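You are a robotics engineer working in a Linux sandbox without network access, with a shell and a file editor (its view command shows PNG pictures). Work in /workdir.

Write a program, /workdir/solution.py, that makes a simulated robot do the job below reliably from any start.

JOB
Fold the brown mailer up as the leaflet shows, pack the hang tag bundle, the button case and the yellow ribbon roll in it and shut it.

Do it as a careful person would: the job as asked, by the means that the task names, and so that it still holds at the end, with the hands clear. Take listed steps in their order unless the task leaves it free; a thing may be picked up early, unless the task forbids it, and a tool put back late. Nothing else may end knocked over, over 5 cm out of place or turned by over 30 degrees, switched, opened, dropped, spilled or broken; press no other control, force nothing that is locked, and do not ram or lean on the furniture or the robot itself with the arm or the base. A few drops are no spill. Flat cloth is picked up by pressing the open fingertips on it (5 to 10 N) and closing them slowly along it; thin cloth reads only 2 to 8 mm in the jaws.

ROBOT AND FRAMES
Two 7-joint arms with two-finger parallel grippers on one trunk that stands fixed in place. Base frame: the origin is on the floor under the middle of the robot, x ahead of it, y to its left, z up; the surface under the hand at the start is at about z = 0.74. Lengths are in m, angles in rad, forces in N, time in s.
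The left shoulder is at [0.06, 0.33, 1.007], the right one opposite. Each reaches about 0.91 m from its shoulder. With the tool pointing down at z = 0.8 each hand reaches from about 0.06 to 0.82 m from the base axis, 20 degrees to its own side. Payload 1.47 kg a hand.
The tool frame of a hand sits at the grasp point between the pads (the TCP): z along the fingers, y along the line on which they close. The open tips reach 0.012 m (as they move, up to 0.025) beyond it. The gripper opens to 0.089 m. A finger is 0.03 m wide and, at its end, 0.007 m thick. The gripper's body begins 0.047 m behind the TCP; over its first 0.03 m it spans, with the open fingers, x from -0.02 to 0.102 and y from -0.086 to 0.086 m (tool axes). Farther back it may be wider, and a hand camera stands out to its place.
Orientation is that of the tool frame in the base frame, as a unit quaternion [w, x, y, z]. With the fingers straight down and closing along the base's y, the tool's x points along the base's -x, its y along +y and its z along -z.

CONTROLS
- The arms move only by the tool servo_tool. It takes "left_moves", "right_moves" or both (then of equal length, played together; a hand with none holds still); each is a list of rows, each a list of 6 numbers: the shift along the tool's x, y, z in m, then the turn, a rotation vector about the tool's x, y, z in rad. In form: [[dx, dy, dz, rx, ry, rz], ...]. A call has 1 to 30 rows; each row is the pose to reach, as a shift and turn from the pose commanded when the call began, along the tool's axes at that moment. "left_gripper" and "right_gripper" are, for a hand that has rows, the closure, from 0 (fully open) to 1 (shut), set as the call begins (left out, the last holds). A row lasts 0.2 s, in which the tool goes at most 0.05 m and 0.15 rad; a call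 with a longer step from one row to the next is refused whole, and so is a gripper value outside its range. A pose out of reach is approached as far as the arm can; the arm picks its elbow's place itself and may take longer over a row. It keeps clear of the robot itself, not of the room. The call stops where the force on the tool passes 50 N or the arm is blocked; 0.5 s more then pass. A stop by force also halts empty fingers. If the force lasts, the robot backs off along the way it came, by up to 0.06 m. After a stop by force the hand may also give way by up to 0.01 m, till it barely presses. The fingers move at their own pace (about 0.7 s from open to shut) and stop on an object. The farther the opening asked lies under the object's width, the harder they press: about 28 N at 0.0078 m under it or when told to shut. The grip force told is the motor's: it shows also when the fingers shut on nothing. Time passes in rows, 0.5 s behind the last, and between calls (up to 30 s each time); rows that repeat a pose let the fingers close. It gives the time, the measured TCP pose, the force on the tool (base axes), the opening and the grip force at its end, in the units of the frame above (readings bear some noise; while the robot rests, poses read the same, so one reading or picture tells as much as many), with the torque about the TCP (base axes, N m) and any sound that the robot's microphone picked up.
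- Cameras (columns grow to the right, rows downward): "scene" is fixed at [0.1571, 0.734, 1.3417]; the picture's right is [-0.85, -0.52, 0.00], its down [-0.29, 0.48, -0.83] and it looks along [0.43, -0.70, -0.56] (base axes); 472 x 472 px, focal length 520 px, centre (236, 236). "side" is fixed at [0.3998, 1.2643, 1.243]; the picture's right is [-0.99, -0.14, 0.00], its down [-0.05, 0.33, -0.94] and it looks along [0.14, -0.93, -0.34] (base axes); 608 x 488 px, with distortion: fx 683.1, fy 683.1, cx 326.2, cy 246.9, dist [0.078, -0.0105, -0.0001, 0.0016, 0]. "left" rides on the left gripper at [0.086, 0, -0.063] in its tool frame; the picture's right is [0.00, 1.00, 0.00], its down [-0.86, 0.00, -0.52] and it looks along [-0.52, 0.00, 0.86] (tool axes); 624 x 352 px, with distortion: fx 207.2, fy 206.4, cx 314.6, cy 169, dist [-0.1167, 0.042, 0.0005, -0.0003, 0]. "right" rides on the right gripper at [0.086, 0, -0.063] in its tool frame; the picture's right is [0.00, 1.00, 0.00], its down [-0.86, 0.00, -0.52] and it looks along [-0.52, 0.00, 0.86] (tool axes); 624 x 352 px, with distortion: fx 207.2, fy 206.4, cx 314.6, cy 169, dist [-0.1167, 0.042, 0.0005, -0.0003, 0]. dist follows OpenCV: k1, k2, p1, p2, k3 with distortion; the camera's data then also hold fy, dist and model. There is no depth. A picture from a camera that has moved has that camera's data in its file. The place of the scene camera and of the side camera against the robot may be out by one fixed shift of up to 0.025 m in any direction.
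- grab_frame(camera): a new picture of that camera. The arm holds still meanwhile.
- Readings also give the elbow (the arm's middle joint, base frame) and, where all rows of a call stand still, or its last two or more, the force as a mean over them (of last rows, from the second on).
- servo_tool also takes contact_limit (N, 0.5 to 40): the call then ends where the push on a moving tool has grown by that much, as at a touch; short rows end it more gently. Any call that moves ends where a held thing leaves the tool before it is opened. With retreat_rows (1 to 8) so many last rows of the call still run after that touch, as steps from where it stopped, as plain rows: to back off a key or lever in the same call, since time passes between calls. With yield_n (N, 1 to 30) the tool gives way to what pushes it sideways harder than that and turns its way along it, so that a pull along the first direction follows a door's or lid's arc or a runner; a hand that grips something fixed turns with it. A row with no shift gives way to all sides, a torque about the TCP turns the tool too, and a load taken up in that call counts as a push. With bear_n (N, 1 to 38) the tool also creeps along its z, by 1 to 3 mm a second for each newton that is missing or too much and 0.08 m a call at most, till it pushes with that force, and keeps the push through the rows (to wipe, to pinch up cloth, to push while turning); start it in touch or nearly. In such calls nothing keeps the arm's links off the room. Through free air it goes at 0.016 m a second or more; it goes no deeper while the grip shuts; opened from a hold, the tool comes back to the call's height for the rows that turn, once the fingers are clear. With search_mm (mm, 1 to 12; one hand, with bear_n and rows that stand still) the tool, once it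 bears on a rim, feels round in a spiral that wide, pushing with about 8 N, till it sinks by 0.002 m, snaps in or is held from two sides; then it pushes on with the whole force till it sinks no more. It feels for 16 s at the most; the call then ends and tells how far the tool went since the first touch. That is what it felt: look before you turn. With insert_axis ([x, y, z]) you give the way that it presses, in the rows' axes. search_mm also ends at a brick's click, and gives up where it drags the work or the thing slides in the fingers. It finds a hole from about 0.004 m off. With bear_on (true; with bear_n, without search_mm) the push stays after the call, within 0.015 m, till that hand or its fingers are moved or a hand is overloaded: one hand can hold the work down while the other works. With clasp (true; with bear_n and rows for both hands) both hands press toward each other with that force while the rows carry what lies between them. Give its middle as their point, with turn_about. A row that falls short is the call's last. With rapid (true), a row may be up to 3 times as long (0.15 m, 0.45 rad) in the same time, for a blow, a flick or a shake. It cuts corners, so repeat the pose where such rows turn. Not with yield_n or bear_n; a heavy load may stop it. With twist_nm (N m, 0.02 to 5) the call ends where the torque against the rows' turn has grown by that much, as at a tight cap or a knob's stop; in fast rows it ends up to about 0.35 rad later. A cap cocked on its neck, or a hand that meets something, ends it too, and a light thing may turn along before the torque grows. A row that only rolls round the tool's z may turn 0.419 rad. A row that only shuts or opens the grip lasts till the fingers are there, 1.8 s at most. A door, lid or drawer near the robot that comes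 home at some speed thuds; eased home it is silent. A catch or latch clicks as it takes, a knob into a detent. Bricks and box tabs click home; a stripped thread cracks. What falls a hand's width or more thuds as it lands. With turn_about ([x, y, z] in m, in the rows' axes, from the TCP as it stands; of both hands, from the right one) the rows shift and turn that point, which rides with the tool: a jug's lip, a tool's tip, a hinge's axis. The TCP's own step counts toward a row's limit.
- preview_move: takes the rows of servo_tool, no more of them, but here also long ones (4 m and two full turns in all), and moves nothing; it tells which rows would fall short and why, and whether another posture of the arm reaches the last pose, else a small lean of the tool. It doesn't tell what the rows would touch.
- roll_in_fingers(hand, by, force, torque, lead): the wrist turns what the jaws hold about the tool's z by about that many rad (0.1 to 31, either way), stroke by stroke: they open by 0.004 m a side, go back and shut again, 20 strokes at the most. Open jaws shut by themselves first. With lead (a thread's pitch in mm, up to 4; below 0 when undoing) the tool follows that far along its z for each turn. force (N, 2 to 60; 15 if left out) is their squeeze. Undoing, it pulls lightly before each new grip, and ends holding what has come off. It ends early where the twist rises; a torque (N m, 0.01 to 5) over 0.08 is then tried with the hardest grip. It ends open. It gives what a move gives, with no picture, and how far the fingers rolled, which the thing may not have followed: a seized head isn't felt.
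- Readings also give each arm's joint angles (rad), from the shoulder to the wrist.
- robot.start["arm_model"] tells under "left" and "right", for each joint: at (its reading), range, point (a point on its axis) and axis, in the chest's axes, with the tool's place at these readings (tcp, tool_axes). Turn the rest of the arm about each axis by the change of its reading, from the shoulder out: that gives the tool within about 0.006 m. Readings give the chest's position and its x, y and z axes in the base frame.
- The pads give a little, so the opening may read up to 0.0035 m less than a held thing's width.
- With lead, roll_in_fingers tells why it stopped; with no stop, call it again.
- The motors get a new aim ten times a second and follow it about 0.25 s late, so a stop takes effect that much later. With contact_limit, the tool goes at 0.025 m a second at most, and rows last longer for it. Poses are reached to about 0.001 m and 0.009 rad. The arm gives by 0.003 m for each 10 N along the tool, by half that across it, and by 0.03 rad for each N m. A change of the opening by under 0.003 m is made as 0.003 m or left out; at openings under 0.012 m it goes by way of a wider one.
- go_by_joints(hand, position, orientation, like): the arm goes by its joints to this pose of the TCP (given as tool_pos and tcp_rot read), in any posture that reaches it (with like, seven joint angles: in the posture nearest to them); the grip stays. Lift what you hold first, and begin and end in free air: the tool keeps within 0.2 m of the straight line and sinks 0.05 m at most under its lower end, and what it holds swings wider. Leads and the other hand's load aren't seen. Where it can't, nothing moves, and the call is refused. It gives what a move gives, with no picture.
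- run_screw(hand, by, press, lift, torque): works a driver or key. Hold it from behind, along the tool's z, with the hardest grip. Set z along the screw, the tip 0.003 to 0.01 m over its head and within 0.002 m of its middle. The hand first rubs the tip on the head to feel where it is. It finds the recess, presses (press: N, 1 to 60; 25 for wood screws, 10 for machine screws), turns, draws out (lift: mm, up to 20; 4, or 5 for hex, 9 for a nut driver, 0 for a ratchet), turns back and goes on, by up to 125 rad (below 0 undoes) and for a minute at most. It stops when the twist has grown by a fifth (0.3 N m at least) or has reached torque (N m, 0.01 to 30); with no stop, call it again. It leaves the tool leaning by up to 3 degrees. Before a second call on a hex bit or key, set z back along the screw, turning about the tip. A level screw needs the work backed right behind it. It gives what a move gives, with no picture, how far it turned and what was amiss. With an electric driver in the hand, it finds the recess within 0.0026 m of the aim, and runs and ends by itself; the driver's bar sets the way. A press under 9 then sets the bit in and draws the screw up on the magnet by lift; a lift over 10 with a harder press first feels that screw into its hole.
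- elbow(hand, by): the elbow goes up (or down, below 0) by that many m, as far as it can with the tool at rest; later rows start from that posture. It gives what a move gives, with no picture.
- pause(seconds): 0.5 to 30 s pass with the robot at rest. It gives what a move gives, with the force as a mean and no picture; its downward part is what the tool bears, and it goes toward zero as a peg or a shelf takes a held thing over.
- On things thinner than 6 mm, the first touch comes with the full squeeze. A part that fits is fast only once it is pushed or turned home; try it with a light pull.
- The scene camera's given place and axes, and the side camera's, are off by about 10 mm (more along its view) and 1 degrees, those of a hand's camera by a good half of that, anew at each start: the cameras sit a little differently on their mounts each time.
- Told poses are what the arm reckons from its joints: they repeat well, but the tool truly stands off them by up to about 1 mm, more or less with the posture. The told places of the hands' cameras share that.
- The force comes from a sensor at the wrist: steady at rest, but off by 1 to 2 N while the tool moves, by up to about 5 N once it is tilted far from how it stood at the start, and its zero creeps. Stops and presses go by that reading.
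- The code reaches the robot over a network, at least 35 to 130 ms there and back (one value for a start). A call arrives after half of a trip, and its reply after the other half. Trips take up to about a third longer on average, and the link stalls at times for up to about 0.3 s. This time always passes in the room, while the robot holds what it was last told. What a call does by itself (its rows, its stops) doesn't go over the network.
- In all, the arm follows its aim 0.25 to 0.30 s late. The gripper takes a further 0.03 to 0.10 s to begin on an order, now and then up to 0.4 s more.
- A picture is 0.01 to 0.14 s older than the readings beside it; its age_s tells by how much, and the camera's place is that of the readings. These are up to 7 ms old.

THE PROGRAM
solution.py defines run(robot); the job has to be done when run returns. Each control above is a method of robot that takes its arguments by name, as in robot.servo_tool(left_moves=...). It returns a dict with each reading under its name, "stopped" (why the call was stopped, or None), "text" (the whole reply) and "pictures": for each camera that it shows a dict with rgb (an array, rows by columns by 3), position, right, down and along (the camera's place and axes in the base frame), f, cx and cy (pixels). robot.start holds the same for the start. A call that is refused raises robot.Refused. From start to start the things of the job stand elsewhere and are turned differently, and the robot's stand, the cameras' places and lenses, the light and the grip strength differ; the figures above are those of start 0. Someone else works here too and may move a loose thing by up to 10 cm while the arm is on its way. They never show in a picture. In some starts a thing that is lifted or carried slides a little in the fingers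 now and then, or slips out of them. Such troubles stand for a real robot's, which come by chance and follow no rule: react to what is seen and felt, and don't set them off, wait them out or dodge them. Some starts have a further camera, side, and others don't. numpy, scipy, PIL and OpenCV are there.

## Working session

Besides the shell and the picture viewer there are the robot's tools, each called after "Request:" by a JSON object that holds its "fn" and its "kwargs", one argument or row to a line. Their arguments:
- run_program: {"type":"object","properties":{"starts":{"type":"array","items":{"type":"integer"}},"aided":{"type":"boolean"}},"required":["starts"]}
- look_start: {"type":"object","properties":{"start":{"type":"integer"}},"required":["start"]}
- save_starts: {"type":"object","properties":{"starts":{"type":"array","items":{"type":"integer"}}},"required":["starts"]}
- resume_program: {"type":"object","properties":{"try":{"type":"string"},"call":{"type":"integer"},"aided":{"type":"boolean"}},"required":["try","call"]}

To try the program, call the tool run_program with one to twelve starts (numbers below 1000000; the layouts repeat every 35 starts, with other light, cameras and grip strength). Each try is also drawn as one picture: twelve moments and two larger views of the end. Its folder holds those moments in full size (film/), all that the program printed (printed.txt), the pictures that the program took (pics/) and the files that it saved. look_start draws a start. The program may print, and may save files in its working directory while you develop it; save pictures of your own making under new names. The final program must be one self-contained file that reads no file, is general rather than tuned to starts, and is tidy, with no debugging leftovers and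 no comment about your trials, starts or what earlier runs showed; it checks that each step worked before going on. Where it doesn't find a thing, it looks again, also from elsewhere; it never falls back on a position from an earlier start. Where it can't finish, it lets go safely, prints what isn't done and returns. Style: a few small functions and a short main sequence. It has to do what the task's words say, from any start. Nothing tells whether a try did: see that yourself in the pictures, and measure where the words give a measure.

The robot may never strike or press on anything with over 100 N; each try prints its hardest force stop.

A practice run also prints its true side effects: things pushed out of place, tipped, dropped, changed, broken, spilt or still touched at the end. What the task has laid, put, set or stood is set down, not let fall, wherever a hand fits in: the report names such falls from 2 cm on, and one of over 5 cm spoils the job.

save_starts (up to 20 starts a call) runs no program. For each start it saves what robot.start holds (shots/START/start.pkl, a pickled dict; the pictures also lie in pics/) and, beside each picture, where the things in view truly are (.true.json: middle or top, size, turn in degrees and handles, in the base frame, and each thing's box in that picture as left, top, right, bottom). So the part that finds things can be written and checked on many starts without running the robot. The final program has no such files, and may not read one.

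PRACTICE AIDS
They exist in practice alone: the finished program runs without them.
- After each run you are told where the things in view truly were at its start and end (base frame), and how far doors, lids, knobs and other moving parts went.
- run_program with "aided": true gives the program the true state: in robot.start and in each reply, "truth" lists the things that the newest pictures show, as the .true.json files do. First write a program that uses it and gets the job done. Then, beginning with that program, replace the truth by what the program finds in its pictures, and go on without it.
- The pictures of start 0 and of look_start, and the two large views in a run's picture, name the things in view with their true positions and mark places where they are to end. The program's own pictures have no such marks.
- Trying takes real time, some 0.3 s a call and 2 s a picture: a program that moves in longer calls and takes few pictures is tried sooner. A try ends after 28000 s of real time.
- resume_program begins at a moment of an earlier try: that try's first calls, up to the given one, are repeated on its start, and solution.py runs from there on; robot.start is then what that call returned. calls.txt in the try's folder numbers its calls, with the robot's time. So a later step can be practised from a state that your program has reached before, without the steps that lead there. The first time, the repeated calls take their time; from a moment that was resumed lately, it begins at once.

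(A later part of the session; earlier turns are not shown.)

```bash
cd /workdir; cat parts/3_vision.py parts/4_things.py parts/dev.py; cat exp/x4.py
```

```text
# -------------------------------------------------------------------- vision

# name: (width across the jaws, area of its colour in mm2, bounds of log R/G, bounds of log G/B)
THINGS = {
    'button case': (52, 3900, (0.42, 3), (-0.4, 0.35)),
    'hang tag bundle': (47, 1100, (-2, 0), (-2, -0.2)),
    'yellow ribbon roll': (54, 2200, (-0.1, 0.45), (0.8, 5)),
}
THING_HEIGHT = 16
FINGER = np.array([(x, y, z) for x in (-22, 22) for y, z in ((38, 17), (58, 17), (20, -47), (100, -47))])
PALM = np.array([(x, y, -44) for x in (-20, 42) for y in (-100, 100)])


class View:
    """An undistorted picture from a hand's camera."""

    def __init__(self, picture, hand, mount):
        self.lens = np.array([[picture['f'], 0, picture['cx']], [0, picture['fy'], picture['cy']], [0, 0, 1]])
        rgb = cv2.undistort(np.ascontiguousarray(picture['rgb']), self.lens, np.array(picture['dist'], float))
        red, green, blue = np.log(cv2.GaussianBlur(np.float32(rgb), (0, 0), 0.7) + 3).transpose(2, 0, 1)
        self.redness, self.yellowness, self.brownness = red - green, green - blue, red - blue
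        self.place = 1000 * np.array(picture['position']) - TABLE
        self.axes = np.array([picture['right'], picture['down'], picture['along']]).T
        self.mount = mount
        left, right, palm = (self.covered(part @ hand[1].T + hand[0]) for part in (FINGER, FINGER * (1, -1, 1), PALM))
        dark = rgb.max(axis=2) < 0.42 * np.percentile(rgb.max(axis=2), 75)
        self.clear = cv2.dilate(np.uint8(palm | (left | right) & dark), np.ones((7, 7))) == 0

    def covered(self, corners):
        mask = np.zeros(self.brownness.shape, np.uint8)
        return cv2.fillConvexPoly(mask, cv2.convexHull(np.int32(self.project(corners))), 1) > 0

    def camera(self):
        """The camera's place and axes, corrected for how it sits on its mount."""
        return self.place + self.axes @ self.mount[:3], self.axes @ rot(self.mount[3:])

    def project(self, points):
        place, turn = self.camera()
        rays = (points - place) @ turn @ self.lens.T
        return rays[..., :2] / np.maximum(rays[..., 2:], 10)

    def ground(self, height=0):
        """For each pixel, the (x, y) at which its ray comes down to a height."""
        place, turn = self.camera()
        rows, columns = np.indices(self.clear.shape)
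        rays = np.dstack([columns, rows, np.ones_like(rows)]) @ np.linalg.inv(self.lens).T @ turn.T
        return place[:2] + rays[..., :2] * (height - place[2]) / np.minimum(rays[..., 2:], -1e-3)

    def find_card(self, edge):
        """Mark the card, in the part of the picture that has the table behind it."""
        self.spots = self.ground()
        x, y = self.spots.transpose(2, 0, 1)
        self.known = self.clear & (x > edge + 10) & (x < edge + 430) & (abs(y - 40) < 500)
        coloured = np.uint8((self.redness > 0.42) | (self.yellowness > 0.7))
        self.known &= cv2.dilate(coloured, np.ones((7, 7))) == 0
        if self.known.sum() < 5000:
            raise Trouble('the table is not in view')
        shades = self.brownness[self.known]
        level = max(shades.min(), np.percentile(shades, 97) - 0.17)
        for _ in range(3):
            level = 0.58 * np.median(shades[shades >= level]) + 0.42 * np.percentile(shades[shades <= level], 70)
        fine = np.uint8(cv2.resize(self.brownness, None, fx=3, fy=3, interpolation=cv2.INTER_CUBIC) > level)
        fine = without_slits(fine)
        outside, inside = (cv2.distanceTransform(m, cv2.DIST_L2, 5) for m in (1 - fine, fine))
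        self.distance = cv2.GaussianBlur(outside - inside, (0, 0), 1.5) / 3
        self.card = self.known & (fine[1::3, 1::3] > 0)

    def silhouette(self, pixels, zoom=1):
        mask = np.zeros(np.multiply(self.clear.shape, zoom), np.uint8)
        for face in np.split(np.int32(16 * (zoom * (pixels + 0.5) - 0.5)), FACE_ENDS):
            cv2.fillPoly(mask, [face], 1, shift=4)
        return mask

    def expected(self, points):
        return self.known & (self.silhouette(self.project(points)) > 0)

    def contour(self, points):
        """Which points lie on the outline of the silhouette, where it can be seen."""
        pixels = self.project(points)
        inner = cv2.erode(without_slits(self.silhouette(pixels, 3)), np.ones((5, 5)))
        known = cv2.erode(np.uint8(self.known), np.ones((5, 5)))
        return (sample(inner, 3 * pixels + 1, 0) == 0) & (sample(known, pixels, 0) > 0)

    def find_thing(self, name, edge, height=THING_HEIGHT):
        """(place, bearing of the long side) of a thing, or None."""
        _, area, reds, yellows = THINGS[name]
        mask = self.clear & (reds[0] < self.redness) & (self.redness < reds[1])
        mask &= (yellows[0] < self.yellowness) & (self.yellowness < yellows[1])
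        grid = level_grid(np.arange(edge, edge + 480, 1.5), np.arange(-620, 660, 1.5), height - 3)
        plan = sample(np.pad(np.uint8(mask[1:-1, 1:-1]), 1), self.project(grid)) > 0.5
        count, labels = cv2.connectedComponents(cv2.dilate(np.uint8(plan), np.ones((7, 7))))
        spots, labels = np.float32(grid[plan][:, :2]), labels[plan]
        hulls = [cv2.convexHull(spots[labels == i]) for i in range(1, count)]
        hulls = [hull for hull in hulls if 0.5 < cv2.contourArea(hull) / area < 2.2]
        if not hulls:
            return None
        middle, (a, b), angle = min(map(cv2.minAreaRect, hulls), key=lambda r: np.linalg.norm(r[0] - self.place[:2]))
        # Of the tag bundle it is the band that shows, which runs across it.
        return np.array([*middle, 0]), angle + 90 * ((a < b) != (name == 'hang tag bundle'))


def sample(image, pixels, order=1):
    return map_coordinates(image, [pixels[..., 1], pixels[..., 0]], float, order, 'nearest')


def level_grid(xs, ys, height):
    return np.stack(np.meshgrid(xs, ys, [height]), axis=-1)[:, :, 0]


def without_slits(mask):
    return cv2.morphologyEx(mask, cv2.MORPH_CLOSE, cv2.getStructuringElement(cv2.MORPH_ELLIPSE, (11, 11)))


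def find_edge(views):
    """The x of the table's front edge, where the pale top meets the brown floor."""
    xs = np.arange(190, 540.0)
    grid = level_grid(xs, np.arange(-400, 450.0, 10), 0)
    steps = []
    for view in views:
        near, far = view.project(grid - 5 * X), view.project(grid + 5 * X)
        seen = (near >= 0).all(axis=-1) & (sample(np.uint8(view.clear), far, 0) > 0)
        steps.append(seen * np.clip(sample(view.brownness, near) - sample(view.brownness, far), -0.3, 0.3))
    profile = np.mean(steps, axis=(0, 1))
    if profile.max() < 0.03:
        raise Trouble('the edge of the table is not in view')
    peak = (abs(xs - xs[profile.argmax()]) < 10) * np.maximum(profile - profile.max() / 2, 0)
    return xs @ peak / peak.sum()


def overlap(box, views):
    """How well the mailer's silhouette covers the card in the pictures, from 0 to 1."""
    points = box.points()
    pairs = [(view.expected(points), view.card) for view in views]
    return sum((a & b).sum() for a, b in pairs) / max(1, sum((a | b).sum() for a, b in pairs))


def centred(box, views):
    """Shift the mailer till its silhouette has the same middle as the card."""
    seen = np.vstack([view.spots[view.card] for view in views])
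    for _ in range(3):
        points = box.points()
        drawn = np.vstack([view.spots[view.expected(points)] for view in views])
        if len(seen) and len(drawn):
            box = box.moved(seen.mean(axis=0) - drawn.mean(axis=0))
    return box


def refine(box, views, loose=(), mounts=()):
    """Fit the mailer's place and folds, and any camera mounts, to the card's outline."""
    names = [n for n, angle in box.folds.items() if n in loose or abs(angle) > 1]
    spread = np.r_[50, 50, 20, [15 if n in loose else 2 for n in names],
                   [5, 5, 5, 0.7, 0.7, 0.7] * len(mounts), [0.3] * len(views)]

    def model(values):
        for mount, value in zip(mounts, values[3 + len(names):-len(views)].reshape(-1, 6)):
            mount[:] = value
        return box.moved(values[:2], values[2], {n: box.folds[n] + v for n, v in zip(names, values[3:])})

    def misses(values, contours, scale):
        points = model(values).points()
        miss = np.concatenate([sample(view.distance, 3 * view.project(points[on]) + 1) - blur
                               for view, on, blur in zip(views, contours, values[-len(views):])])
        return np.r_[miss / np.hypot(1, miss / scale), values / spread]

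    values = np.zeros(len(spread))
    for scale in (8, 4, 2, 1, 1):
        contours = [view.contour(model(values).points()) for view in views]
        values = least_squares(misses, values, x_scale=spread, max_nfev=8, args=(contours, scale)).x
    return model(values)


def locate(box, views, loose=(), turns=range(-45, 46, 15)):
    """Find the mailer anew, however it was shifted and its loose creases turned out."""
    best = refine(box, views, loose)
    if overlap(best, views) > 0.93:
        return best
    guess = max([best] + [centred(box.moved(turn=t), views) for t in turns], key=lambda b: overlap(b, views))
    for name in 2 * list(loose):
        options = [guess] + [guess.moved(folds={name: angle}) for angle in range(0, 121, 15)]
        guess = max(options, key=lambda b: overlap(b, views) + 0.003 * (b is options[0]))
    return max(best, refine(guess, views, loose), key=lambda b: overlap(b, views))


class Job:
    """The arms and all that is known of the table."""

    def __init__(self, robot):
        self.arms = Arms(robot)
        self.mounts = {s: np.zeros(6) for s in HAND}
        self.box = self.edge = None
        self.things = {}
        self.packed = []

    def view(self, side):
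        picture = self.arms.call('grab_frame', camera=HAND[side])['pictures'][HAND[side]]
        return View(picture, self.arms.pose(side), self.mounts[side])

    def card_views(self):
        views = [self.view(s) for s in HAND]
        for view in views:
            view.find_card(self.edge)
        return views

    def survey(self):
        """Find the table's edge, the flat blank and the things, and calibrate the cameras on the blank."""
        for s in HAND:
            self.arms.swing(s, (np.array([370, -170 * s, 340]), axes(-Z, -X)), SURVEY_POSTURE)
        views = [self.view(s) for s in HAND]
        self.edge = find_edge(views)
        for view in views:
            view.find_card(self.edge)
        box = locate(Mailer(self.edge + 200, 0, 0), views, turns=range(0, 360, 15))
        self.arms.withdraw(box.place)
        views += self.card_views()
        box = refine(box, views, mounts=list(self.mounts.values()))
        if overlap(box, views) < 0.92:
            raise Trouble('the flat blank was not found')
        self.box, self.edge = box, find_edge(views)
        for name in THINGS:
            finds = [(view.find_thing(name, self.edge), view.place) for view in views]
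            finds = [(np.linalg.norm(found[0] - place), found) for found, place in finds if found]
            self.things[name] = min(finds, key=lambda f: f[0])[1] if finds else None

    def look(self, folds=None):
        """Withdraw and measure the mailer; folds tells which creases were worked and how far."""
        for shift in (0, 70 * X, -70 * X):
            try:
                self.arms.withdraw(self.box.place + shift)
                views = self.card_views()
            except Trouble:
                self.arms.let_go()
                continue
            box = locate(self.box.moved(folds=folds), views, list(folds or {}))
            if overlap(box, views) > 0.72:
                self.box = box
                return views
        raise Trouble('the mailer does not look as it should')


# ------------------------------------------------------- handling the things

MIDDLE = 25
PIVOT = 55 * Y


def is_flat(box):
    return box.folds['front wall'] < 20


def thing_pose(place, azimuth, tilt, width, height):
    """The jaws round a thing, with their lowest corner at a height."""
    rotation = axes(lean(tilt, azimuth), heading(azimuth))
    return place + (height + 15 * abs(cs(tilt)[1])) * Z - rotation @ tip(width), rotation


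def best_grip(job, name):
    """(side, azimuth, tilt) for picking a thing up: upright and square where the arm reaches."""
    width, (place, yaw) = THINGS[name][0], whereabouts(job, name)
    hands = HAND if is_flat(job.box) else [1 if place[1] < job.box.place[1] else -1]
    skews = dict.fromkeys(range(0, 180, 20), 0) if name == 'yellow ribbon roll' else {
        skew: 2 * abs(skew) for skew in (0, 14, -14, 28, -28)}
    options = []
    for s, (skew, cost), flip, tilt in product(hands, skews.items(), (0, 180), (10, -10, -20, -30, -45)):
        outward = bearing(place - shoulder(s))
        azimuth = wrap(yaw + skew + flip, outward + 25 * s)
        reach = np.linalg.norm(stretch(s, thing_pose(place, azimuth, tilt, width, 0)))
        if abs(azimuth - outward - 25 * s) < 115 and reach < 685:
            cost += 10 - tilt + np.linalg.norm(place - shoulder(s)) / 15 + abs(azimuth - 100 * s) / 30
            options.append((cost, s, azimuth, tilt))
    if not options:
        raise Trouble(f'the {name} is out of reach')
    return min(options)[1:]


def search(job, name):
    """Look for a thing from one place after another."""
    for x, y, s in product((0, 110, -90), (140, 460), HAND):
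        job.arms.withdraw(job.box.place)
        place = np.array([np.clip(job.edge + 170, 450, 520) + x, -s * y, 330])
        job.arms.move({s: (place, axes(-Z, -s * Y))})
        found = job.view(s).find_thing(name, job.edge)
        if found:
            return found
    raise Trouble(f'the {name} is nowhere to be seen')


def whereabouts(job, name):
    job.things[name] = job.things.get(name) or search(job, name)
    return job.things[name]


def spot_again(job, side, name, place, yaw, distance):
    """Look at a thing under the hand, which should still be near this place."""
    found = job.things[name] = job.view(side).find_thing(name, job.edge)
    turned = 0 if not found or name == 'yellow ribbon roll' else wrap(found[1] - yaw, 0, 180)
    if not found or np.linalg.norm(found[0] - place) > distance or abs(turned) > 15:
        raise Trouble(f'the {name} is not where it was')
    return found[0], turned


def pick_up(job, name):
    """Look at a thing from close by, take it and lift it a little; gives the grip."""
    arms, width = job.arms, THINGS[name][0]
    place, yaw = whereabouts(job, name)
    s, azimuth, tilt = best_grip(job, name)
    arms.enter({s: thing_pose(place, azimuth, tilt, width, 100)}, grip={s: OPEN})
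    place, turned = spot_again(job, s, name, place, yaw, 25)
    low = thing_pose(place, azimuth + turned, tilt, width, 2.5)
    arms.move({s: [raised(low, 50), raised(low, 28)]})
    spot_again(job, s, name, place, yaw + turned, 12)
    job.things[name] = None
    if arms.move({s: low}, step=4, touch=6):
        raise Trouble(f'something is in the way of the {name}')
    arms.grip({s: width - 7})
    arms.move({s: raised(low, 30)}, step=15)
    check_held(arms, s, name)
    return s, azimuth + turned, tilt


def check_held(arms, side, name):
    if not -5 < arms.width(side) - THINGS[name][0] < 6:
        raise Trouble(f'the {name} is not in the fingers')


def set_down(arms, side, name, floor):
    """Lower the held thing till it touches, at most to the pose floor, and let it go."""
    check_held(arms, side, name)
    if not arms.move({side: floor}, step=2, touch=3.5):
        raise Trouble(f'nothing took the weight of the {name}')
    arms.grip({side: THINGS[name][0] + 14})


def turning_spot(edge):
    return np.array([np.clip(500, edge + 80, edge + 170), MIDDLE, 0])


def room_left(job, place):
    """How far a place is from where the mailer and the hands at work will be."""
    sweep = np.linspace(job.box.place + job.box.turn @ PIVOT, turning_spot(job.edge), 9)
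    from_blank = np.linalg.norm(sweep - place, axis=1).min() - 305
    return min(abs(place[1] - MIDDLE) - 400, from_blank if is_flat(job.box) else 99)


def park(job, name):
    """Put a thing down at the side, out of the way and within easy reach."""
    arms, width = job.arms, THINGS[name][0]
    s, azimuth, tilt = pick_up(job, name)
    others = [found[0] for found in job.things.values() if found]
    spots = [np.array([x, MIDDLE - y * s, 0])
             for x, y in product(np.arange(job.edge + 60, min(job.edge + 350, 690), 10), (415, 440, 465))]

    def merit(spot):
        clearance = min([130] + [np.linalg.norm(spot - other) for other in others])
        return clearance + 10 * min(0, room_left(job, spot)) - (abs(spot[0] - 500) + abs(spot[1])) / 20

    spot = max(spots, key=merit)
    azimuth = wrap(azimuth, bearing(spot - shoulder(s)))
    over = thing_pose(spot, np.clip(azimuth, -125, 125), tilt, width, 32)
    arms.move({s: [over, raised(over, -20)]}, step=20)
    set_down(arms, s, name, raised(over, -37))
    arms.move({s: raised(over, 70)})
    job.things[name] = job.view(s).find_thing(name, job.edge)


def clear_table(job):
    """Move the things out of the way of the folding."""
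    for _ in range(4 * len(THINGS)):
        in_way = [name for name in THINGS if room_left(job, whereabouts(job, name)[0]) < -12]
        if not in_way:
            return
        try:
            park(job, max(in_way, key=lambda name: abs(job.things[name][0][1] - MIDDLE)))
        except Trouble:
            job.arms.let_go()
        job.arms.withdraw(job.box.place)
    raise Trouble('the things could not be moved aside')


def bring_to_hand(job, name):
    """Move a thing that lies far out or close to the mailer, which is slid away from it first."""
    beside = whereabouts(job, name)[0][1] - MIDDLE
    centre(job, MIDDLE + np.copysign(max(0, 260 - abs(beside)), -beside))
    if abs(beside) < 260 or best_grip(job, name)[2] < 0:
        park(job, name)
        job.arms.withdraw(job.box.place)
        centre(job)


def lay_in(job, name):
    """Carry a thing into the mailer from the side and set it on what is there."""
    arms, box, width = job.arms, job.box, THINGS[name][0]
    s, _, tilt = pick_up(job, name)

    def over(x, y, height, turn=0):
        return thing_pose(box.place + box.turn @ (x, y, 0), box.yaw - 90 - turn, tilt, width, height)

    arms.move({s: over(260 * s, -25, 33, 25 * s)}, step=25)
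    check_held(arms, s, name)
    arms.move({s: [over(215 * s, -18, 84, 12 * s), over(130 * s, -10, 84), over(0, -4, 82)]}, step=28)
    check_held(arms, s, name)
    arms.move({s: over(0, 2, 23 + THING_HEIGHT * len(job.packed))}, step=18)
    set_down(arms, s, name, over(0, 2, -3))
    arms.move({s: [over(0, -8, 80), over(60 * s, -40, 120), over(220 * s, -60, 140, 50 * s)]})


def is_packed(job, name, views):
    height = 3 + THING_HEIGHT * (len(job.packed) + 1)
    finds = [view.find_thing(name, job.edge, height) for view in views]
    return any((abs(job.box.turn.T @ (found[0] - job.box.place))[:2] < (70, 48)).all() for found in finds if found)


def pack(job):
    for name in THINGS:
        for _ in range(2 * TRIES):
            try:
                bring_to_hand(job, name)
                lay_in(job, name)
            except Trouble:
                job.arms.let_go()
            if is_packed(job, name, job.look()):
                job.packed.append(name)
                break
        else:
            raise Trouble(f'the {name} did not get into the mailer')




# ======================= development harness =======================
import sys as _sys, pickle as _pickle, time as _time
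np.set_printoptions(suppress=True,precision=1,linewidth=220)
_SH={'front wall':'F','back wall':'B','left front ear':'eLF','right front ear':'eRF','left back ear':'eLB','right back ear':'eRB','left outer wall':'Lo','left wall top':'Lt','left inner wall':'Li','right outer wall':'Ro','right wall top':'Rt','right inner wall':'Ri','lid':'lid','tuck flap':'tuck','left lid wing':'wL','right lid wing':'wR'}
_D=dict(T={},fresh={},n=0,job=None,log=[],looks=[],pics=[],states=[],seen={})
def _note(r):
    t=r.get('truth',[]); t=t['things'] if isinstance(t,dict) else t
    _D['fresh']={x['name']:x for x in t}; _D['T'].update(_D['fresh']); _D['seen'].update(_D['fresh'])
def _true(T):
    m=T.get('brown mailer')
    if not m: return None
    yaw=m['yaw']; P=[T.get(f'brown mailer {k} outer wall') for k in('left','right')]
    if all(P): yaw=bearing(np.array(P[1]['pivot'])-P[0]['pivot'])
    return Mailer(m['centre'][0]*1e3,m['centre'][1]*1e3,yaw),{n[13:]:t['now'] for n,t in T.items() if 'now' in t and n.startswith('brown')}
def _L(*a): _D['log'].append(' '.join(map(str,a)))
def _P(*a): _L(*a); print(*a)
_call=Arms.call
def _dcall(self,control,**k):
    r=_call(self,control,**k); _D['n']+=1; _note(r)
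    if control=='grab_frame': _D['pics'].append((k['camera'],r['pictures'][k['camera']],self.pose(1 if k['camera']=='right' else -1)))
    if r.get('stopped') or 'out of reach' in r['text']: _L('   !',control,r.get('stopped'),*[l[:300] for l in r['text'].split('\n') if 'out of reach' in l])
    if control=='go_by_joints': _L('   swing',k['hand'],np.round(r[k['hand']+'_joint angles'],1),r['clock'])
    if r.get('heard'): _L('   heard',r['heard'])
    return r
Arms.call=_dcall
_move=Arms.move
def _dmove(self,*a,**k):
    f=_sys._getframe(1)
    while f.f_code.co_name in('grip','enter'): f=f.f_back
    try: return _move(self,*a,**k)
    finally:
        b=_D['job'].box or Mailer(0,0,0); T=_D['fresh']; t=_true(T); s=''
        for h in HAND:
            p,R=self.pose(h); q=b.turn.T@(p+R@tip(self.width(h))-b.place); J=np.abs(self.reading[HAND[h]+'_joint angles'])
            if q[2]<250: s+=f" {HAND[h][0]}{np.round(q).astype(int)}F{b.turn.T@self.reading[HAND[h]+'_wrist_force']}w{self.width(h):.0f}"
            if J[[0,2,3,4,6]].max()>2.95 or J[1]>1.95: s+=f" J{HAND[h][0]}{np.round(self.reading[HAND[h]+'_joint angles'],1)}"
        if t: s+=f" m{np.round(b.turn.T@(t[0].place-b.place))[:2].astype(int)}y{wrap(t[0].yaw-b.yaw):.0f}t{T['brown mailer']['tilt']} "+' '.join(f"{_SH[n]}{v:.0f}" for n,v in sorted(t[1].items()) if abs(v-b.folds[n])>2.5)
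        if 'THINGS' in f.f_code.co_names or f.f_code.co_name in('over',): 
            n=f.f_locals.get('name'); x=T.get(n)
            if x: s+=f" @{np.round(np.array(x['centre'])*1e3-TABLE).astype(int)}y{x['yaw']:.0f}t{x['tilt']}"
        if f.f_code.co_name!='withdraw' or ' J' in s: _L(f"#{_D['n']} {f.f_code.co_name}:{f.f_lineno}{s}")
Arms.move=_dmove
_init=Job.__init__
def _dinit(self,robot):
    _init(self,robot); _D['job']=self; _note(robot.start)
    if RESUME:
        self.box=Mailer(*RESUME['box']); self.edge=RESUME['edge']; self.packed=RESUME['packed']
        self.things={n:(np.array(f[0]),f[1]) if f else None for n,f in RESUME['things'].items()}
        for s in HAND: self.mounts[s][:]=RESUME['mounts'][s]
Job.__init__=_dinit
def _report(self,tag,prior,folds,views):
    t=_true(_D['seen']); b=self.box
    _D['looks'].append(dict(tag=tag,prior=prior and (*prior.place[:2],prior.yaw,prior.folds),folds=folds,edge=self.edge,mounts={s:m.copy() for s,m in self.mounts.items()},pics=_D['pics'][-(4 if tag=='survey' else 2):],truth=dict(_D['seen'])))
    if not b: return
    s=f"  {tag} ({b.place[0]:.0f},{b.place[1]:.0f},{b.yaw:.0f})"+(f" o{overlap(b,views):.2f}" if views else '')
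    if t:
        s+=f" err{(b.place-t[0].place)[:2]}{wrap(b.yaw-t[0].yaw):.1f} "+' '.join(f"{_SH[n]}{b.folds[n]:.0f}/{v:.0f}" for n,v in t[1].items() if abs(v-b.folds[n])>4 or n in(folds or {}))
        if OVERRIDE and (tag!='survey'): self.box=Mailer(*t[0].place[:2],t[0].yaw,{**(prior.folds if prior else {}),**(folds or {}),**t[1]})
    else: s+=' '+' '.join(f"{_SH[n]}{b.folds[n]:.0f}" for n in folds or {})
    _P(s)
_look=Job.look
def _dlook(self,folds=None):
    prior=self.box; self.arms.withdraw(self.box.place); _D['seen']={}; v=None
    try: v=_look(self,folds)
    except Trouble as e:
        _P('  LOOK FAILED',e)
        if not OVERRIDE: raise
        v=self.card_views()
    finally: _report(self,'look',prior,folds,v)
    return v
Job.look=_dlook
_survey=Job.survey
def _dsurvey(self):
    try: _survey(self)
    finally:
        _report(self,'survey',None,None,None); _P(f'  edge {self.edge}',*self.mounts.values(),*[f"{n[:3]}{f[0][:2]}{f[1]:.0f}" if f else '-' for n,f in self.things.items()])
Job.survey=_dsurvey
_tinit=Trouble.__init__
def _dt(self,*a): _tinit(self,*a); _P(f"  #{_D['n']} TROUBLE",*a)
Trouble.__init__=_dt
_carry=carry_out
def carry_out(job,action,folds):
    k=[s[1] for s in STEPS].index(action)
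    if k<FIRST or k>LAST: return
    b=job.box
    _D['states'].append((k,_D['n'],b and dict(box=(float(b.place[0]),float(b.place[1]),float(b.yaw),{n:float(v) for n,v in b.folds.items()}),edge=float(job.edge),packed=list(job.packed),things={n:(f[0].tolist(),float(f[1])) if f else None for n,f in job.things.items()},mounts={s:m.tolist() for s,m in job.mounts.items()})))
    _L(f"== {k} {STEPS[k][0]} after call {_D['n']} clock {job.arms.reading['clock']} real {_time.time()-_D['t0']:.0f}")
    _carry(job,action,folds)
_run=run
def run(robot):
    _D['t0']=_time.time(); _D['n']=BASE
    try: _run(robot)
    finally:
        _L(f"end real {_time.time()-_D['t0']:.0f}")
        open('log.txt','w').write('\n'.join(_D['log'])+'\n'); _pickle.dump(_D['states'],open('states.pkl','wb')); _pickle.dump(_D['looks'],open('looks.pkl','wb'))
_spot=spot_again
def spot_again(job,side,name,place,yaw,distance):
    try: return _spot(job,side,name,place,yaw,distance)
    finally:
        f=job.things[name]; x=_D['T'].get(name)
        _L(f"   spot {name[:6]} moved {f and (f[0]-place)[:2]} turn {f and round(wrap(f[1]-yaw,0,180))}"+(f" err {(f[0]-1e3*np.array(x['centre']))[:2]}" if f and x else ''))
def _seat(job):
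    arms,box,side=job.arms,job.box,1
    def on_top(x,height): return box.pose((x*side,-4,height),lean(25,-90),Y,tip(0,-15))
    arms.enter({side:on_top(88,90)},grip={side:0})
    for x,h in((88,55),(85.5,55),(88,49),(86,45)):
        arms.move({side:[on_top(x,76),on_top(x,70)]},step=8)
        arms.move({side:on_top(x,h)},step=3,wait=5)
        arms.move({side:on_top(x,76)},step=8)
        _P('  seat',x,h,_D['T']['brown mailer right wall top']['now'])
    job.look()
def _pack(job):
    if not job.packed: _seat(job)
    pack(job)
STEPS[10]=(STEPS[10][0],_pack,{})
```

```bash
cd /workdir; ls runs | tail -20; tail -n 60 runs/056_start23/log.txt | cut -c1-330
```

```text
054_start23
054_start24
054_start30
054_start32
054_start33
054_start9
055_start0
055_start1
055_start2
055_start3
055_start4
055_start5
056_start12
056_start13
056_start23
056_start24
056_start27
056_start32
056_start5
056_start9
== 11 fold the tuck flap after call 389 clock 856.5 real 1357
#390 fold_tuck:1129 l[-86 -59 106]F[-1.2 -1.  -0.5]w26 r[138  62 242]F[-0.4  0.2  0.6]w50 m[-2 -1]y0t0 eLB90 Li87 Lo90
#391 fold_tuck:1130 l[-52 -59  33]F[-1.5 -1.1 -0.3]w26 r[ 53  61 211]F[-0.3  0.3  0.7]w50 m[-2 -1]y0t0 eLB90 Li87 Lo90
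#392 pinch_card:845 l[-52 -59  34]F[-1.3 -1.2 -0.3]w3 r[ 51  61 211]F[-0.5  0.5  0.6]w3 m[-2  0]y-1t0 eLB90 Li87 Lo90
#395 fold_tuck:1132 l[-52 -59  34]F[-0.6 -0.4  0.7]w3 r[ 51  31 166]F[-0.9 -0.4  3.5]w3 m[-2  0]y0t0 eLB90 Li87 Lo90 Rt93 tuck114
#396 fold_tuck:1133 l[-52 -59  34]F[-1.1 -0.2  0.2]w3 r[ 51  29 189]F[-0.2  0.4  3.4]w3 m[-2  0]y0t0 eLB90 Li87 Lo90 Rt93 tuck72
#397 fold_tuck:1134 l[-52 -59  33]F[-1.  -0.7 -0.4]w24 r[ 51  29 189]F[-0.2  0.4  0.7]w24 m[-2  0]y0t0 eLB90 Li87 Lo90 Rt93 tuck67
#398 fold_tuck:1135 l[-90 -59 115]F[-1.1 -0.7 -0.7]w24 r[155  -7 200]F[-0.4  0.2  0.7]w24 m[-2  0]y0t0 eLB90 Li87 Lo90 Rt93 tuck67
#399 fold_tuck:1136 l[-150  -60  145]F[-0.9 -0.7 -0.6]w24 r[155  -7 200]F[-0.6  0.3  0.7]w24 m[-2  0]y0t0 eLB90 Li87 Lo90 Rt93 tuck67
   swing left [ 0.1  0.   0.3  1.6 -0.   1.5  1.9] 889.9
   swing right [ 0.4  0.1  0.1  1.6 -0.   1.5  2. ] 893.3
   swing left [ 0.1  0.   0.3  1.6 -0.   1.5  1.9] 897.8
  look (515,25,-90) o0.90 err[ 1.  -2.3]-0.1 tuck63/67 lid2/1 Li93/87
== 12 fold the wings in after call 407 clock 897.8 real 1473
   swing left [ 1.8 -1.3 -1.2  1.8 -0.6  1.3 -1. ] 905.7
   swing right [ 1.9 -1.2 -1.3  1.8 -0.5  1.2 -1. ] 909.9
#410 fold_wings:1153 l[-209   50  237]F[-1.7 -1.  -1.4]w50 r[210  50 238]F[-0.2  0.2  0.3]w50 m[-2 -1]y0t0 eLB90 Li87 Lo90 Rt93 tuck67
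#415 fold_wings:1157 l[-103   57  131]F[-1.6 -0.7 -1.4]w50 r[103  58 131]F[-0.6  0.3  0.1]w50 m[-2 -1]y0t0 eLB90 Li87 Lo90 Rt93 tuck67
#416 pinch_card:845 l[-102   57  130]F[-1.6 -1.3 -1.5]w3 r[102  58 130]F[-0.1  0.7  0.4]w3 m[-2 -1]y0t0 eLB90 Li87 Lo90 Rt93 tuck67
#418 fold_wings:1159 l[-81  36 130]F[ 0.9 -0.2 -1.9]w3 r[ 81  36 129]F[0.1 0.3 0.6]w3 m[2 0]y2t0 eLB90 Li87 wL91 Lo90 Ri86 wR94 Rt93
#419 fold_wings:1161 l[-81  10 113]F[0.8 1.9 0. ]w3 r[ 81   9 112]F[-0.3 -0.2  0.2]w3 m[2 2]y1t0 Li87 wL91 Lo90 lid29 Ri86 wR94 Rt93
#420 release_wing:1140 l[-81   9 113]F[ 0.8  1.4 -0.6]w3 r[ 81   9 112]F[1.  0.7 0.3]w16 m[2 1]y1t0 Li87 wL92 Lo90 lid29 Ri86 wR86 Rt93
#421 release_wing:1141 l[-80   9 113]F[ 0.4  0.7 -0.3]w3 r[ 82 -49 127]F[-0.2  0.7  0.3]w16 m[ 1 -3]y-1t0 eLB90 Li87 wL94 Lo90 lid29 wR83 Rt93
#422 release_wing:1142 l[-80   9 113]F[ 0.6  0.7 -0.5]w3 r[200 -20 220]F[ 0.   0.3 -0.2]w16 m[ 1 -3]y-1t0 eLB90 Li87 wL94 Lo90 lid29 wR83
   swing right [0.4 0.1 0.  1.5 0.  1.5 2. ] 939.4
#426 fold_wings:1163 l[-80   9 113]F[ 0.5 -0.1  0.4]w3 r[ 15   2 197]F[-0.3  0.2  0. ]w0 m[ 1 -3]y-1t0 eLB90 Li87 wL94 Lo90 lid29 wR83
#427 fold_wings:1164 l[-80   9 113]F[0.6 0.6 0. ]w3 r[ 15   2 166]F[-0.  -0.3  1.6]w0 m[ 1 -3]y-1t0 eLB90 Li87 wL94 Lo90 lid29 wR83
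#428 release_wing:1140 l[-81   9 111]F[ 0.6  1.2 -3.7]w16 r[ 15   2 166]F[-0.8  0.5  2.6]w0 m[ 2 -3]y-1t0 eLB90 Li87 wL85 Lo90 lid28 wR83
#429 release_wing:1141 l[-82 -48 127]F[ 1.3  1.2 -3.7]w16 r[ 15   2 166]F[-1.1  0.5  2.4]w0 m[ 2 -3]y-0t0 eLB90 Li87 wL84 Lo90 lid28 wR83 Rt93
#430 release_wing:1142 l[-199  -20  220]F[ 1.1 -0.2 -1.5]w16 r[ 15   2 166]F[ 0.2 -0.   3. ]w0 m[ 2 -3]y-0t0 wL84 lid28 Ri86 wR83 Rt93
   swing left [ 0.5  0.  -0.1  1.6  0.   1.5  1.9] 959.9
#435 fold_wings:1166 r[ 15 -31 139]F[-1.  -1.   3.4]w0 m[ 1 -2]y-2t0 wL88 lid49 Ri86 wR88 Rt93 tuck66
#436 fold_wings:1167 r[ 15   6 169]F[-0.2  0.5  0.2]w0 m[ 1 -2]y-2t0 wL83 lid28 Ri86 wR83 Rt93 tuck66
  look (513,22,-91) o0.94 err[ 0.4 -2. ]0.1 wR81/83 wL83/83 lid27/28 Li93/85
== 13 shut the lid after call 441 clock 979.0 real 1628
#443 shut:1174 l[  1 105  88]F[-2.2 -1.2 -0.1]w70 m[-2  0]y-1t0 eLB90 Li85 Lo90 eRB90 Rt93
#444 shut:1175 l[ 2 76 28]F[-2.  -0.9 -0.4]w70 m[-2  0]y-0t0 eLB90 Li85 Lo90 eRB90 Ri86 Rt93
#446 shut:1176 l[ 1 76 28]F[-2.  -0.9 -0.4]w70 r[  4  -8 188]F[-0.3  0.3  0.2]w42 m[-2  0]y-1t0 eLB90 Li85 Lo90 eRB90 Ri86 Rt93
#448 shut:1179 l[ 1 76 28]F[-2.2 -1.  -0.2]w70 r[  3 -28  93]F[ 0.8  4.6 13.5]w44 m[ -3 -45]y-1t0 eRB90 Ri86 wR84 Rt93 tuck135
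#449 shut:1180 l[ 1 76 28]F[-2.1 -1.  -0.2]w70 r[  5 -35 145]F[-0.2  0.3 -0.2]w60 m[ -2 -44]y0t0 eLB90 Li85 wL55 lid21 eRB90 wR50 Rt93
#450 shut:1181 l[ 4 80 31]F[ 5.  11.9 -1.7]w69 r[  0 -31 161]F[-8.8 -6.5 31.4]w35 m[-20 -40]y-46t1 B89 eLB90 Li85 wL56 Lo90 lid25 wR48 Rt94 tuck-31
   ! servo_tool stopped in row 4 (right hand): the force on the tool passed its limit at 56 N (the readings are from after the stop); the commanded pose is now the measured one
  #451 TROUBLE a move was cut short: stopped in row 4 (right hand): the force on the tool passed its limit at 56 N (the readings are from after the stop); the commanded pose is now the measured one
#451 shut:1182 l[ 3 82 31]F[-1.7  1.7  0.5]w70 r[ -3 -32 164]F[-0.5 -2.5  5. ]w28 m[-27 -43]y-52t0 B89 eLB90 Li85 wL56 Lo90 lid20 wR48 Rt94 tuck-28
#452 let_go:254 l[ 1 82 35]F[-2.1 -0.7 -0.3]w86 r[  0 -30 163]F[-0.4 -0.4  2.7]w44 m[-29 -45]y-55t0 B89 eLB90 Li85 wL58 Lo90 lid19 wR48 Rt94 tuck-31
#453 let_go:257 l[-35  95  94]F[-2.2 -1.2 -0.4]w86 r[ 16 -33 229]F[-0.2  0.2  0. ]w44 m[-29 -45]y-55t0 B89 eLB90 Li85 wL55 Lo90 lid22 wR48 tuck-8
   swing left [ 0.4  0.  -0.1  1.6  0.   1.5  1.9] 1022.2
   swing right [ 0.4  0.1  0.   1.6 -0.   1.5  2. ] 1023.1
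  look (470,51,-146) o0.89 err[ 0.9 -0.5]0.2 tuck-6/-8 wL83/55 lid19/22 wR80/48 Li93/85
#463 shut:1174 l[  1 104  88]F[-1.  -2.3  0.9]w70 m[ 0 -1]y-0t0 eLB90 Li85 wL55 lid22 eRB90 wR48 Rt94
#464 shut:1175 l[ 1 76 28]F[-1.3 -1.8  1. ]w70 m[ 0 -1]y0t0 eLB90 Li85 wL55 lid24 eRB90 Ri85 Rt94
   ! servo_tool None right hand out of reach, approached as far as the arm can: row 18 (row 18: the arm would meet the other arm; short by 0.005 m and 0.0 rad)
  #465 TROUBLE a move was cut short: out of reach
#465 shut:1176 l[ 2 76 28]F[-1.4 -1.8  1.1]w70 r[  5  36 235]F[-0.3 -0.1 -0.2]w42 m[ 0 -1]y-0t0 eLB90 Li85 wL55 lid24 eRB90 Ri85 Rt94
#466 let_go:254 l[-1 77 32]F[-1.3 -2.   1. ]w86 r[  5  36 237]F[-0.5  0.2 -0.1]w58 m[ 0 -1]y-0t0 eLB90 Li85 wL55 lid24 eRB90 Ri85 Rt94
#467 let_go:257 l[-36  89  91]F[-1.2 -2.1  1.1]w86 m[ 0 -1]y-0t0 eLB90 Li85 wL55 lid24 eRB90 wR48
   swing left [ 0.3 -0.2  0.   1.8  0.   1.5  1.9] 1059.4
  look (470,51,-146) o0.90 err[ 0.9 -1.2]0.3 tuck-8/-8 lid21/24 wR80/48 wL83/55
#475 let_go:254 m[ 0 -2]y-0t0 wL55 lid24 eRB90 wR48 Rt94
end real 1729
```

```bash
cd /workdir; sed -n '/== 12/,$p' runs/056_start32/log.txt | cut -c1-260; for s in 24 9 27; do echo "--- $s"; sed -n '/== 12/,$p' runs/056_start$s/log.txt | grep -v "swing\|release_wing" | tail -n 14 | cut -c1-260; done
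```

```text
== 12 fold the wings in after call 457 clock 1008.6 real 1671
   swing left [ 2.  -1.2 -1.4  1.5 -0.5  1.4 -1.1] 1017.7
   swing right [ 2.  -1.3 -1.3  1.7 -0.6  1.3 -0.9] 1021.8
#460 fold_wings:1153 l[-209   50  237]F[ 0.2  0.2 -0.1]w50 r[209  49 237]F[ 0.2 -0.4 -0.5]w50 m[-1  2]y1t0 lid2 Ri87 Ro90 Rt93 tuck66
#465 fold_wings:1157 l[-104   56  132]F[0.7 0.  0.1]w50 r[103  56 131]F[ 0.2 -0.2 -0.1]w50 m[-1  2]y1t0 lid2 Ri87 Ro90 Rt93 tuck66
#466 pinch_card:845 l[-102   55  130]F[ 2.3 -0.7  0.3]w3 r[102  56 130]F[-1.  -0.  -0.1]w3 m[-2  0]y-0t0 Ri87 Ro90 Rt93 tuck66
#468 fold_wings:1159 l[-79  34 130]F[-1.7 -1.9  2.3]w4 r[ 83  38 129]F[ 3.2  2.8 -0.4]w3 m[4 0]y2t0 wL89 lid2 Ri87 wR94 Ro90 Rt93 tuck65
#469 fold_wings:1161 l[-79   8 114]F[-0.5 -2.   3.9]w4 r[ 83  12 114]F[2.9 3.7 0.5]w3 m[5 3]y2t1 eLF90 wL89 eRF90 Ri87 wR95 Ro90 Rt93 tuck65
#470 release_wing:1140 l[-81   8 114]F[ 0.  -1.2  4.5]w3 r[ 83  14 114]F[ 0.6  0.8 -0.5]w16 m[4 6]y4t1 eLF90 wL89 eRF90 Ri87 wR86 Ro90 Rt93 tuck66
#471 release_wing:1141 l[-81   8 114]F[-0.1 -1.   5. ]w3 r[ 82 -49 127]F[ 0.2  0.5 -0.4]w16 m[4 6]y4t1 eLF90 wL89 lid28 eRF90 wR83 Rt93 tuck66
#472 release_wing:1142 l[-81   8 114]F[-0.1 -1.2  4.9]w3 r[200 -20 219]F[ 0.3 -0.6 -0.3]w16 m[4 7]y4t2 B91 eLF90 wL89 lid28 wR83 tuck66
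   swing right [ 0.4  0.2 -0.   1.3  0.   1.5  2. ] 1052.9
#476 fold_wings:1163 l[-81   9 114]F[ 0.3 -0.4  4.3]w3 r[ 15   2 196]F[ 0.7 -0.7  0.2]w0 m[4 7]y4t2 B91 eLF90 wL89 lid28 wR83 tuck66
#477 fold_wings:1164 l[-81   9 114]F[1.1 0.6 3.8]w3 r[ 15   2 169]F[ 1.9 -2.3  4.5]w0 m[4 7]y4t1 B91 eLF90 wL89 lid28 wR83 tuck66
#478 release_wing:1140 l[-81   9 114]F[ 0.4  0.  -0.5]w16 r[ 15   3 168]F[ 1.  -0.8  3.9]w0 m[2 7]y4t0 B91 eLF90 wL82 lid26 wR81 tuck66
#479 release_wing:1141 l[-82 -49 127]F[ 0.2 -0.3 -0.6]w16 r[ 15   3 168]F[ 0.7 -0.3  3.5]w0 m[2 7]y4t0 eLF90 wL82 lid26 wR81 Rt93 tuck66
#480 release_wing:1142 l[-199  -20  220]F[ 0.6 -0.5 -0.3]w16 r[ 15   3 168]F[ 0.6 -0.5  3.5]w0 m[2 7]y4t0 B91 wL82 lid26 eRF90 Ri87 wR81 Ro90 Rt93 tuck66
   swing left [ 0.4  0.2 -0.1  1.4  0.   1.5  1.9] 1074.6
#485 fold_wings:1166 r[ 16 -31 140]F[ 2.1 -1.9  3.7]w0 m[1 9]y5t0 B91 wL88 lid49 eRF90 Ri85 wR88 Ro90 Rt95 tuck66
#486 fold_wings:1167 r[ 16   6 169]F[ 0.4 -0.7  0.3]w0 m[1 9]y5t0 B91 wL87 lid36 eRF90 Ri85 wR87 Ro90 Rt95 tuck66
  look (569,21,-88) o0.95 err[-2.4 -0.8]-0.4 wL81/87 wR81/87 lid37/36 Rt90/95 Ri90/85
== 13 shut the lid after call 491 clock 1094.0 real 1798
#493 shut:1174 l[  1 105  88]F[0.5 0.3 0. ]w70 m[-1  2]y1t0 wL87 wR87 Rt95
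#494 shut:1175 l[ 1 76 28]F[0.5 0.4 0. ]w70 m[-1  1]y1t0 wL87 Ri85 Rt95
#496 shut:1176 l[ 2 76 27]F[0.5 0.2 0. ]w70 r[  5 -22 174]F[ 0.5 -0.7 -0.6]w42 m[-1  1]y1t0 lid24 Ri85 Rt95
#498 shut:1179 l[ 1 77 27]F[ 0.8  2.9 -1. ]w70 r[  3 -35  84]F[ 0.4 -3.2  2.8]w46 m[-2  2]y-0t0 wL88 lid65 eRF90 wR88 Rt95 tuck106
#499 shut:1180 l[ 2 75 27]F[0.2 0.1 0.2]w70 r[  5 -34 146]F[ 0.4 -0.2 -0.1]w59 m[-1  0]y1t0 wL88 lid44 Ri85 wR88 tuck69
#500 shut:1181 l[ 1 75 27]F[0.6 1.  0. ]w70 r[ 15 -32 136]F[-0.5 -0.7  1.4]w0 m[-1  1]y1t0 wL88 lid52 Ri85 wR88
#502 shut:1182 l[ 1 75 28]F[ 0.4  0.4 -0.2]w70 r[ 15 -41  69]F[ 2.1 -4.5 12.4]w0 m[-1  1]y1t0 lid87 eRF90 Ri86 wR89 Rt94 tuck41
#503 shut:1183 l[ 1 95 27]F[0.4 0.5 0. ]w70 r[ 16 -41 103]F[ 0.1 -0.7  0. ]w0 m[-1  1]y1t0 lid72 eRF90 Ri86 wR89 Rt94 tuck53
  look (567,20,-88) o0.92 err[-2.5 -1.6]-0.4 Rt90/94 wL81/89 wR81/89 lid72/72 tuck53/53 Ri90/86
  #509 TROUBLE not folded far enough: lid, tuck flap
#511 shut:1174 l[  2 104  88]F[ 0.5 -0.   0.1]w70 m[-2  3]y1t0 wL89 Ri86 wR89 Rt94
#512 shut:1175 l[ 2 76 28]F[0.6 0.9 0.3]w70 m[-2  2]y1t0 wL89 Ri86 wR89 Rt94
#514 shut:1176 l[ 2 76 27]F[ 0.5 -0.   0. ]w70 r[  5 -58 103]F[ 0.8 -0.6 -0.1]w42 m[-2  2]y1t0 wL89 wR89
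   ! servo_tool stopped in row 3 (right hand): the held thing left the tool; the commanded pose is now the measured one
#517 shut:1179 l[ 0 81 29]F[-0.3  2.4  0.7]w70 r[  4 -33  84]F[ 0.4 -1.4  1.7]w42 m[-3  7]y1t0 wL89 lid83 eRF90 wR89 Rt94 tuck72
#518 shut:1180 l[ 0 80 28]F[ 0.5 -0.1 -0.3]w70 r[  4 -34 146]F[ 0.6 -0.4 -0.4]w60 m[-2  5]y1t0 wL89 Ri86 wR89 tuck66
#519 shut:1181 l[ 0 80 28]F[ 0.6 -0.1 -0.4]w70 r[ 14 -31 137]F[ 0.6 -0.3  0.6]w0 m[-2  5]y1t0 wL89 Ri86 wR89 tuck66
#521 shut:1182 l[ 0 80 28]F[ 0.5  0.1 -0.4]w70 r[ 13 -39  70]F[ 1.9 -2.8  9.8]w0 m[-3  6]y1t0 lid87 eRF90 Ri86 wR89 Rt93 tuck43
#522 shut:1183 l[ 1 94 27]F[ 0.4  0.3 -0.4]w70 r[ 14 -40 105]F[ 0.4 -0.2  0.1]w0 m[-3  6]y1t0 lid79 eRF90 Ri86 wR89 Rt93
  look (571,22,-87) o0.92 err[-2.  -1.5]-0.5 wL81/89 wR81/89 lid79/79 tuck55/53 eLF96/90 Ri90/86
  #528 TROUBLE not folded far enough: tuck flap
#529 let_go:254 m[-1  2]y0t0 eLF90 wL89 Ri86 wR89 Rt93
end real 2006
--- 24
#465 fold_wings:1166 r[ 15 -32 140]F[-0.2 -2.3  5.9]w0 m[ 1 -2]y-1t0 F90 wL88 Lt95 lid49 Ri85 wR88 Rt94
#466 fold_wings:1167 r[ 15   5 168]F[-0.  -0.5  0.8]w0 m[ 1 -2]y0t0 F90 wL87 Lt95 lid37 Ri85 wR87 Rt94
  look (501,12,-88) o0.94 err[-1.7 -0.5]0.1 wR83/87 wL85/87 lid36/37 Lt90/95 Ri90/85 Li90/85
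== 13 shut the lid after call 471 clock 1031.3 real 1741
#473 shut:1174 l[  2 106  89]F[ 1.3 -0.1  1.8]w70 m[0 2]y0t0 Li85 Lt95 wR87 Rt94
#474 shut:1175 l[ 1 76 27]F[1.2 0.3 1.3]w70 m[0 1]y0t0 Li85 Lt95 Ri86 Rt94
#476 shut:1176 l[ 1 76 27]F[ 1.2 -0.   1.3]w70 r[  5 -22 173]F[0.2 0.4 1.6]w42 m[0 1]y0t0 Li85 Lt95 Ri86 Rt94
#478 shut:1179 l[ 1 76 27]F[ 1.3 -0.   1.4]w70 r[  4 -33  84]F[0.3 0.8 4.6]w45 m[0 0]y0t0 Li86 wL88 lid67 wR88 Rt94 tuck106
#479 shut:1180 l[ 1 76 27]F[ 1.2 -0.1  1.3]w70 r[  5 -35 145]F[ 0.5 -0.   1.3]w59 m[0 0]y0t0 Li86 wL88 Lt94 lid67 Ri86 wR88 tuck104
#480 shut:1181 l[ 1 76 27]F[1.1 0.1 1.3]w70 r[ 14 -32 135]F[ 0.1 -0.1  1.8]w0 m[0 0]y0t0 Li86 wL88 Lt94 lid67 wR88 Rt94 tuck104
#482 shut:1182 l[ 1 76 27]F[1.  0.1 1.2]w70 r[ 15 -41  64]F[-0.1  0.5  4.5]w0 m[0 0]y0t0 F89 lid91 Ri86 wR89 Rt93 tuck89
#483 shut:1183 l[ 1 95 27]F[ 1.3 -0.   1.3]w70 r[ 16 -41 103]F[-0.2  0.2  1.7]w0 m[0 0]y0t0 F89 wL89 lid91 Ri86 wR89 Rt93 tuck89
  look (500,12,-88) o0.91 err[-1.3  0.2]0.0 wR83/89 lid89/91 Li90/86
end real 1797
--- 9
#464 fold_wings:1166 r[ 15 -32 138]F[ 1.8 -2.   3.9]w0 m[ 1 -1]y-0t0 B91 wL88 lid50 Ri86 wR88 Rt94
#465 fold_wings:1167 r[ 15   5 168]F[ 0.7  0.3 -0.3]w0 m[ 1 -1]y-0t0 B91 wL87 lid38 Ri86 wR87 Rt94
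  look (506,11,-89) o0.95 err[-1.9  0.2]-0.4 wR86/87 wL85/87 lid37/38 Ri90/86
== 13 shut the lid after call 470 clock 1059.8 real 1775
#472 shut:1174 l[  1 105  87]F[-0.4 -0.7 -1. ]w70 m[0 2]y0t0 Rt94
#473 shut:1175 l[ 1 76 28]F[-0.3 -0.6 -0.9]w70 m[0 2]y0t0 Ri86 Rt94
#475 shut:1176 l[ 1 76 28]F[-0.5 -0.4 -1. ]w70 r[  5 -24 172]F[ 0.4 -0.1 -0.1]w42 m[0 1]y0t0 Ri86 Rt94
#477 shut:1179 l[ 1 76 28]F[-0.4 -0.5 -0.9]w70 r[  5 -33  84]F[0.6 0.3 2.3]w44 m[1 1]y0t0 wL88 lid67 wR88 Rt93 tuck106
#478 shut:1180 l[ 1 76 28]F[-0.3 -0.5 -0.7]w70 r[  5 -35 145]F[0.1 0.5 0. ]w59 m[1 1]y0t0 wL88 lid67 Ri86 wR88 tuck104
#479 shut:1181 l[ 1 76 28]F[-0.6 -0.3 -0.8]w70 r[ 15 -32 135]F[ 0.3  0.3 -0.4]w0 m[1 1]y0t0 wL88 lid67 wR88 Rt93 tuck104
#481 shut:1182 l[ 1 76 28]F[-0.6 -0.6 -0.7]w70 r[ 15 -41  63]F[-0.3  0.6  2.1]w0 m[1 1]y0t0 wL89 lid91 Ri86 wR89 Rt93 tuck89
#482 shut:1183 l[ 1 95 27]F[-0.2 -0.5 -1. ]w70 r[ 15 -41 103]F[ 0.3  0.1 -0.4]w0 m[1 1]y0t0 wL89 lid91 Ri86 wR89 Rt93 tuck89
  look (505,10,-89) o0.93 err[-1.8  0.2]-0.1 lid89/91
end real 1834
--- 27
#441 fold_wings:1166 r[ 15 -32 139]F[-0.6 -2.3  3.9]w0 m[ 1 -3]y-0t0 B91 wL88 lid49 Ri86 wR88 Rt94
#442 fold_wings:1167 r[ 16   5 168]F[-0.7 -0.5 -0.1]w0 m[ 1 -3]y-0t0 B91 wL87 lid36 Ri86 wR87 Rt94
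  look (499,25,-90) o0.94 err[ 0.2 -0.4]-0.2 wR87/87 wL89/87 lid36/36 Ri90/86
== 13 shut the lid after call 447 clock 978.0 real 1638
#449 shut:1174 l[  1 106  88]F[ 0.5 -0.6 -0.1]w70 m[0 0]y-0t0 eLB90 Rt94
#450 shut:1175 l[ 2 76 27]F[ 0.1 -0.4 -0.5]w70 m[0 0]y0t0 eLB90 Ri86 Rt94
#452 shut:1176 l[ 1 76 27]F[ 0.4 -0.5 -0.4]w70 r[  5 -21 175]F[-0.8  0.   0.1]w42 m[0 0]y-0t0 eLB90 Ri86 Rt94
#454 shut:1179 l[ 1 76 27]F[ 0.4 -0.2 -0.3]w70 r[  6 -33  84]F[-0.1  2.   2.8]w44 m[1 0]y-0t0 eLB90 lid66 Rt94 tuck106
#455 shut:1180 l[ 1 76 27]F[ 0.3 -0.3 -0.4]w70 r[  5 -34 146]F[-0.7  0.4  0. ]w59 m[1 0]y-0t0 eLB90 lid67 Ri86 tuck104
#456 shut:1181 l[ 1 76 27]F[ 0.3 -0.1 -0.4]w70 r[ 15 -32 135]F[-0.7 -0.3 -0.1]w0 m[1 0]y-0t0 eLB90 lid67 Rt94 tuck104
#458 shut:1182 l[ 1 76 27]F[ 0.5 -0.5 -0.3]w70 r[ 15 -40  64]F[-0.9 -1.   1.9]w0 m[1 0]y-0t0 eLB90 lid90 Ri86 Rt93 tuck89
#459 shut:1183 l[ 1 96 28]F[ 0.5 -0.5 -0.4]w70 r[ 15 -41 103]F[-0.9 -0.6 -0.5]w0 m[1 0]y-0t0 eLB90 lid90 Ri86 Rt93 tuck89
  look (500,24,-90) o0.92 err[ 0.9 -0.3]-0.3 lid90/90
end real 1693
```

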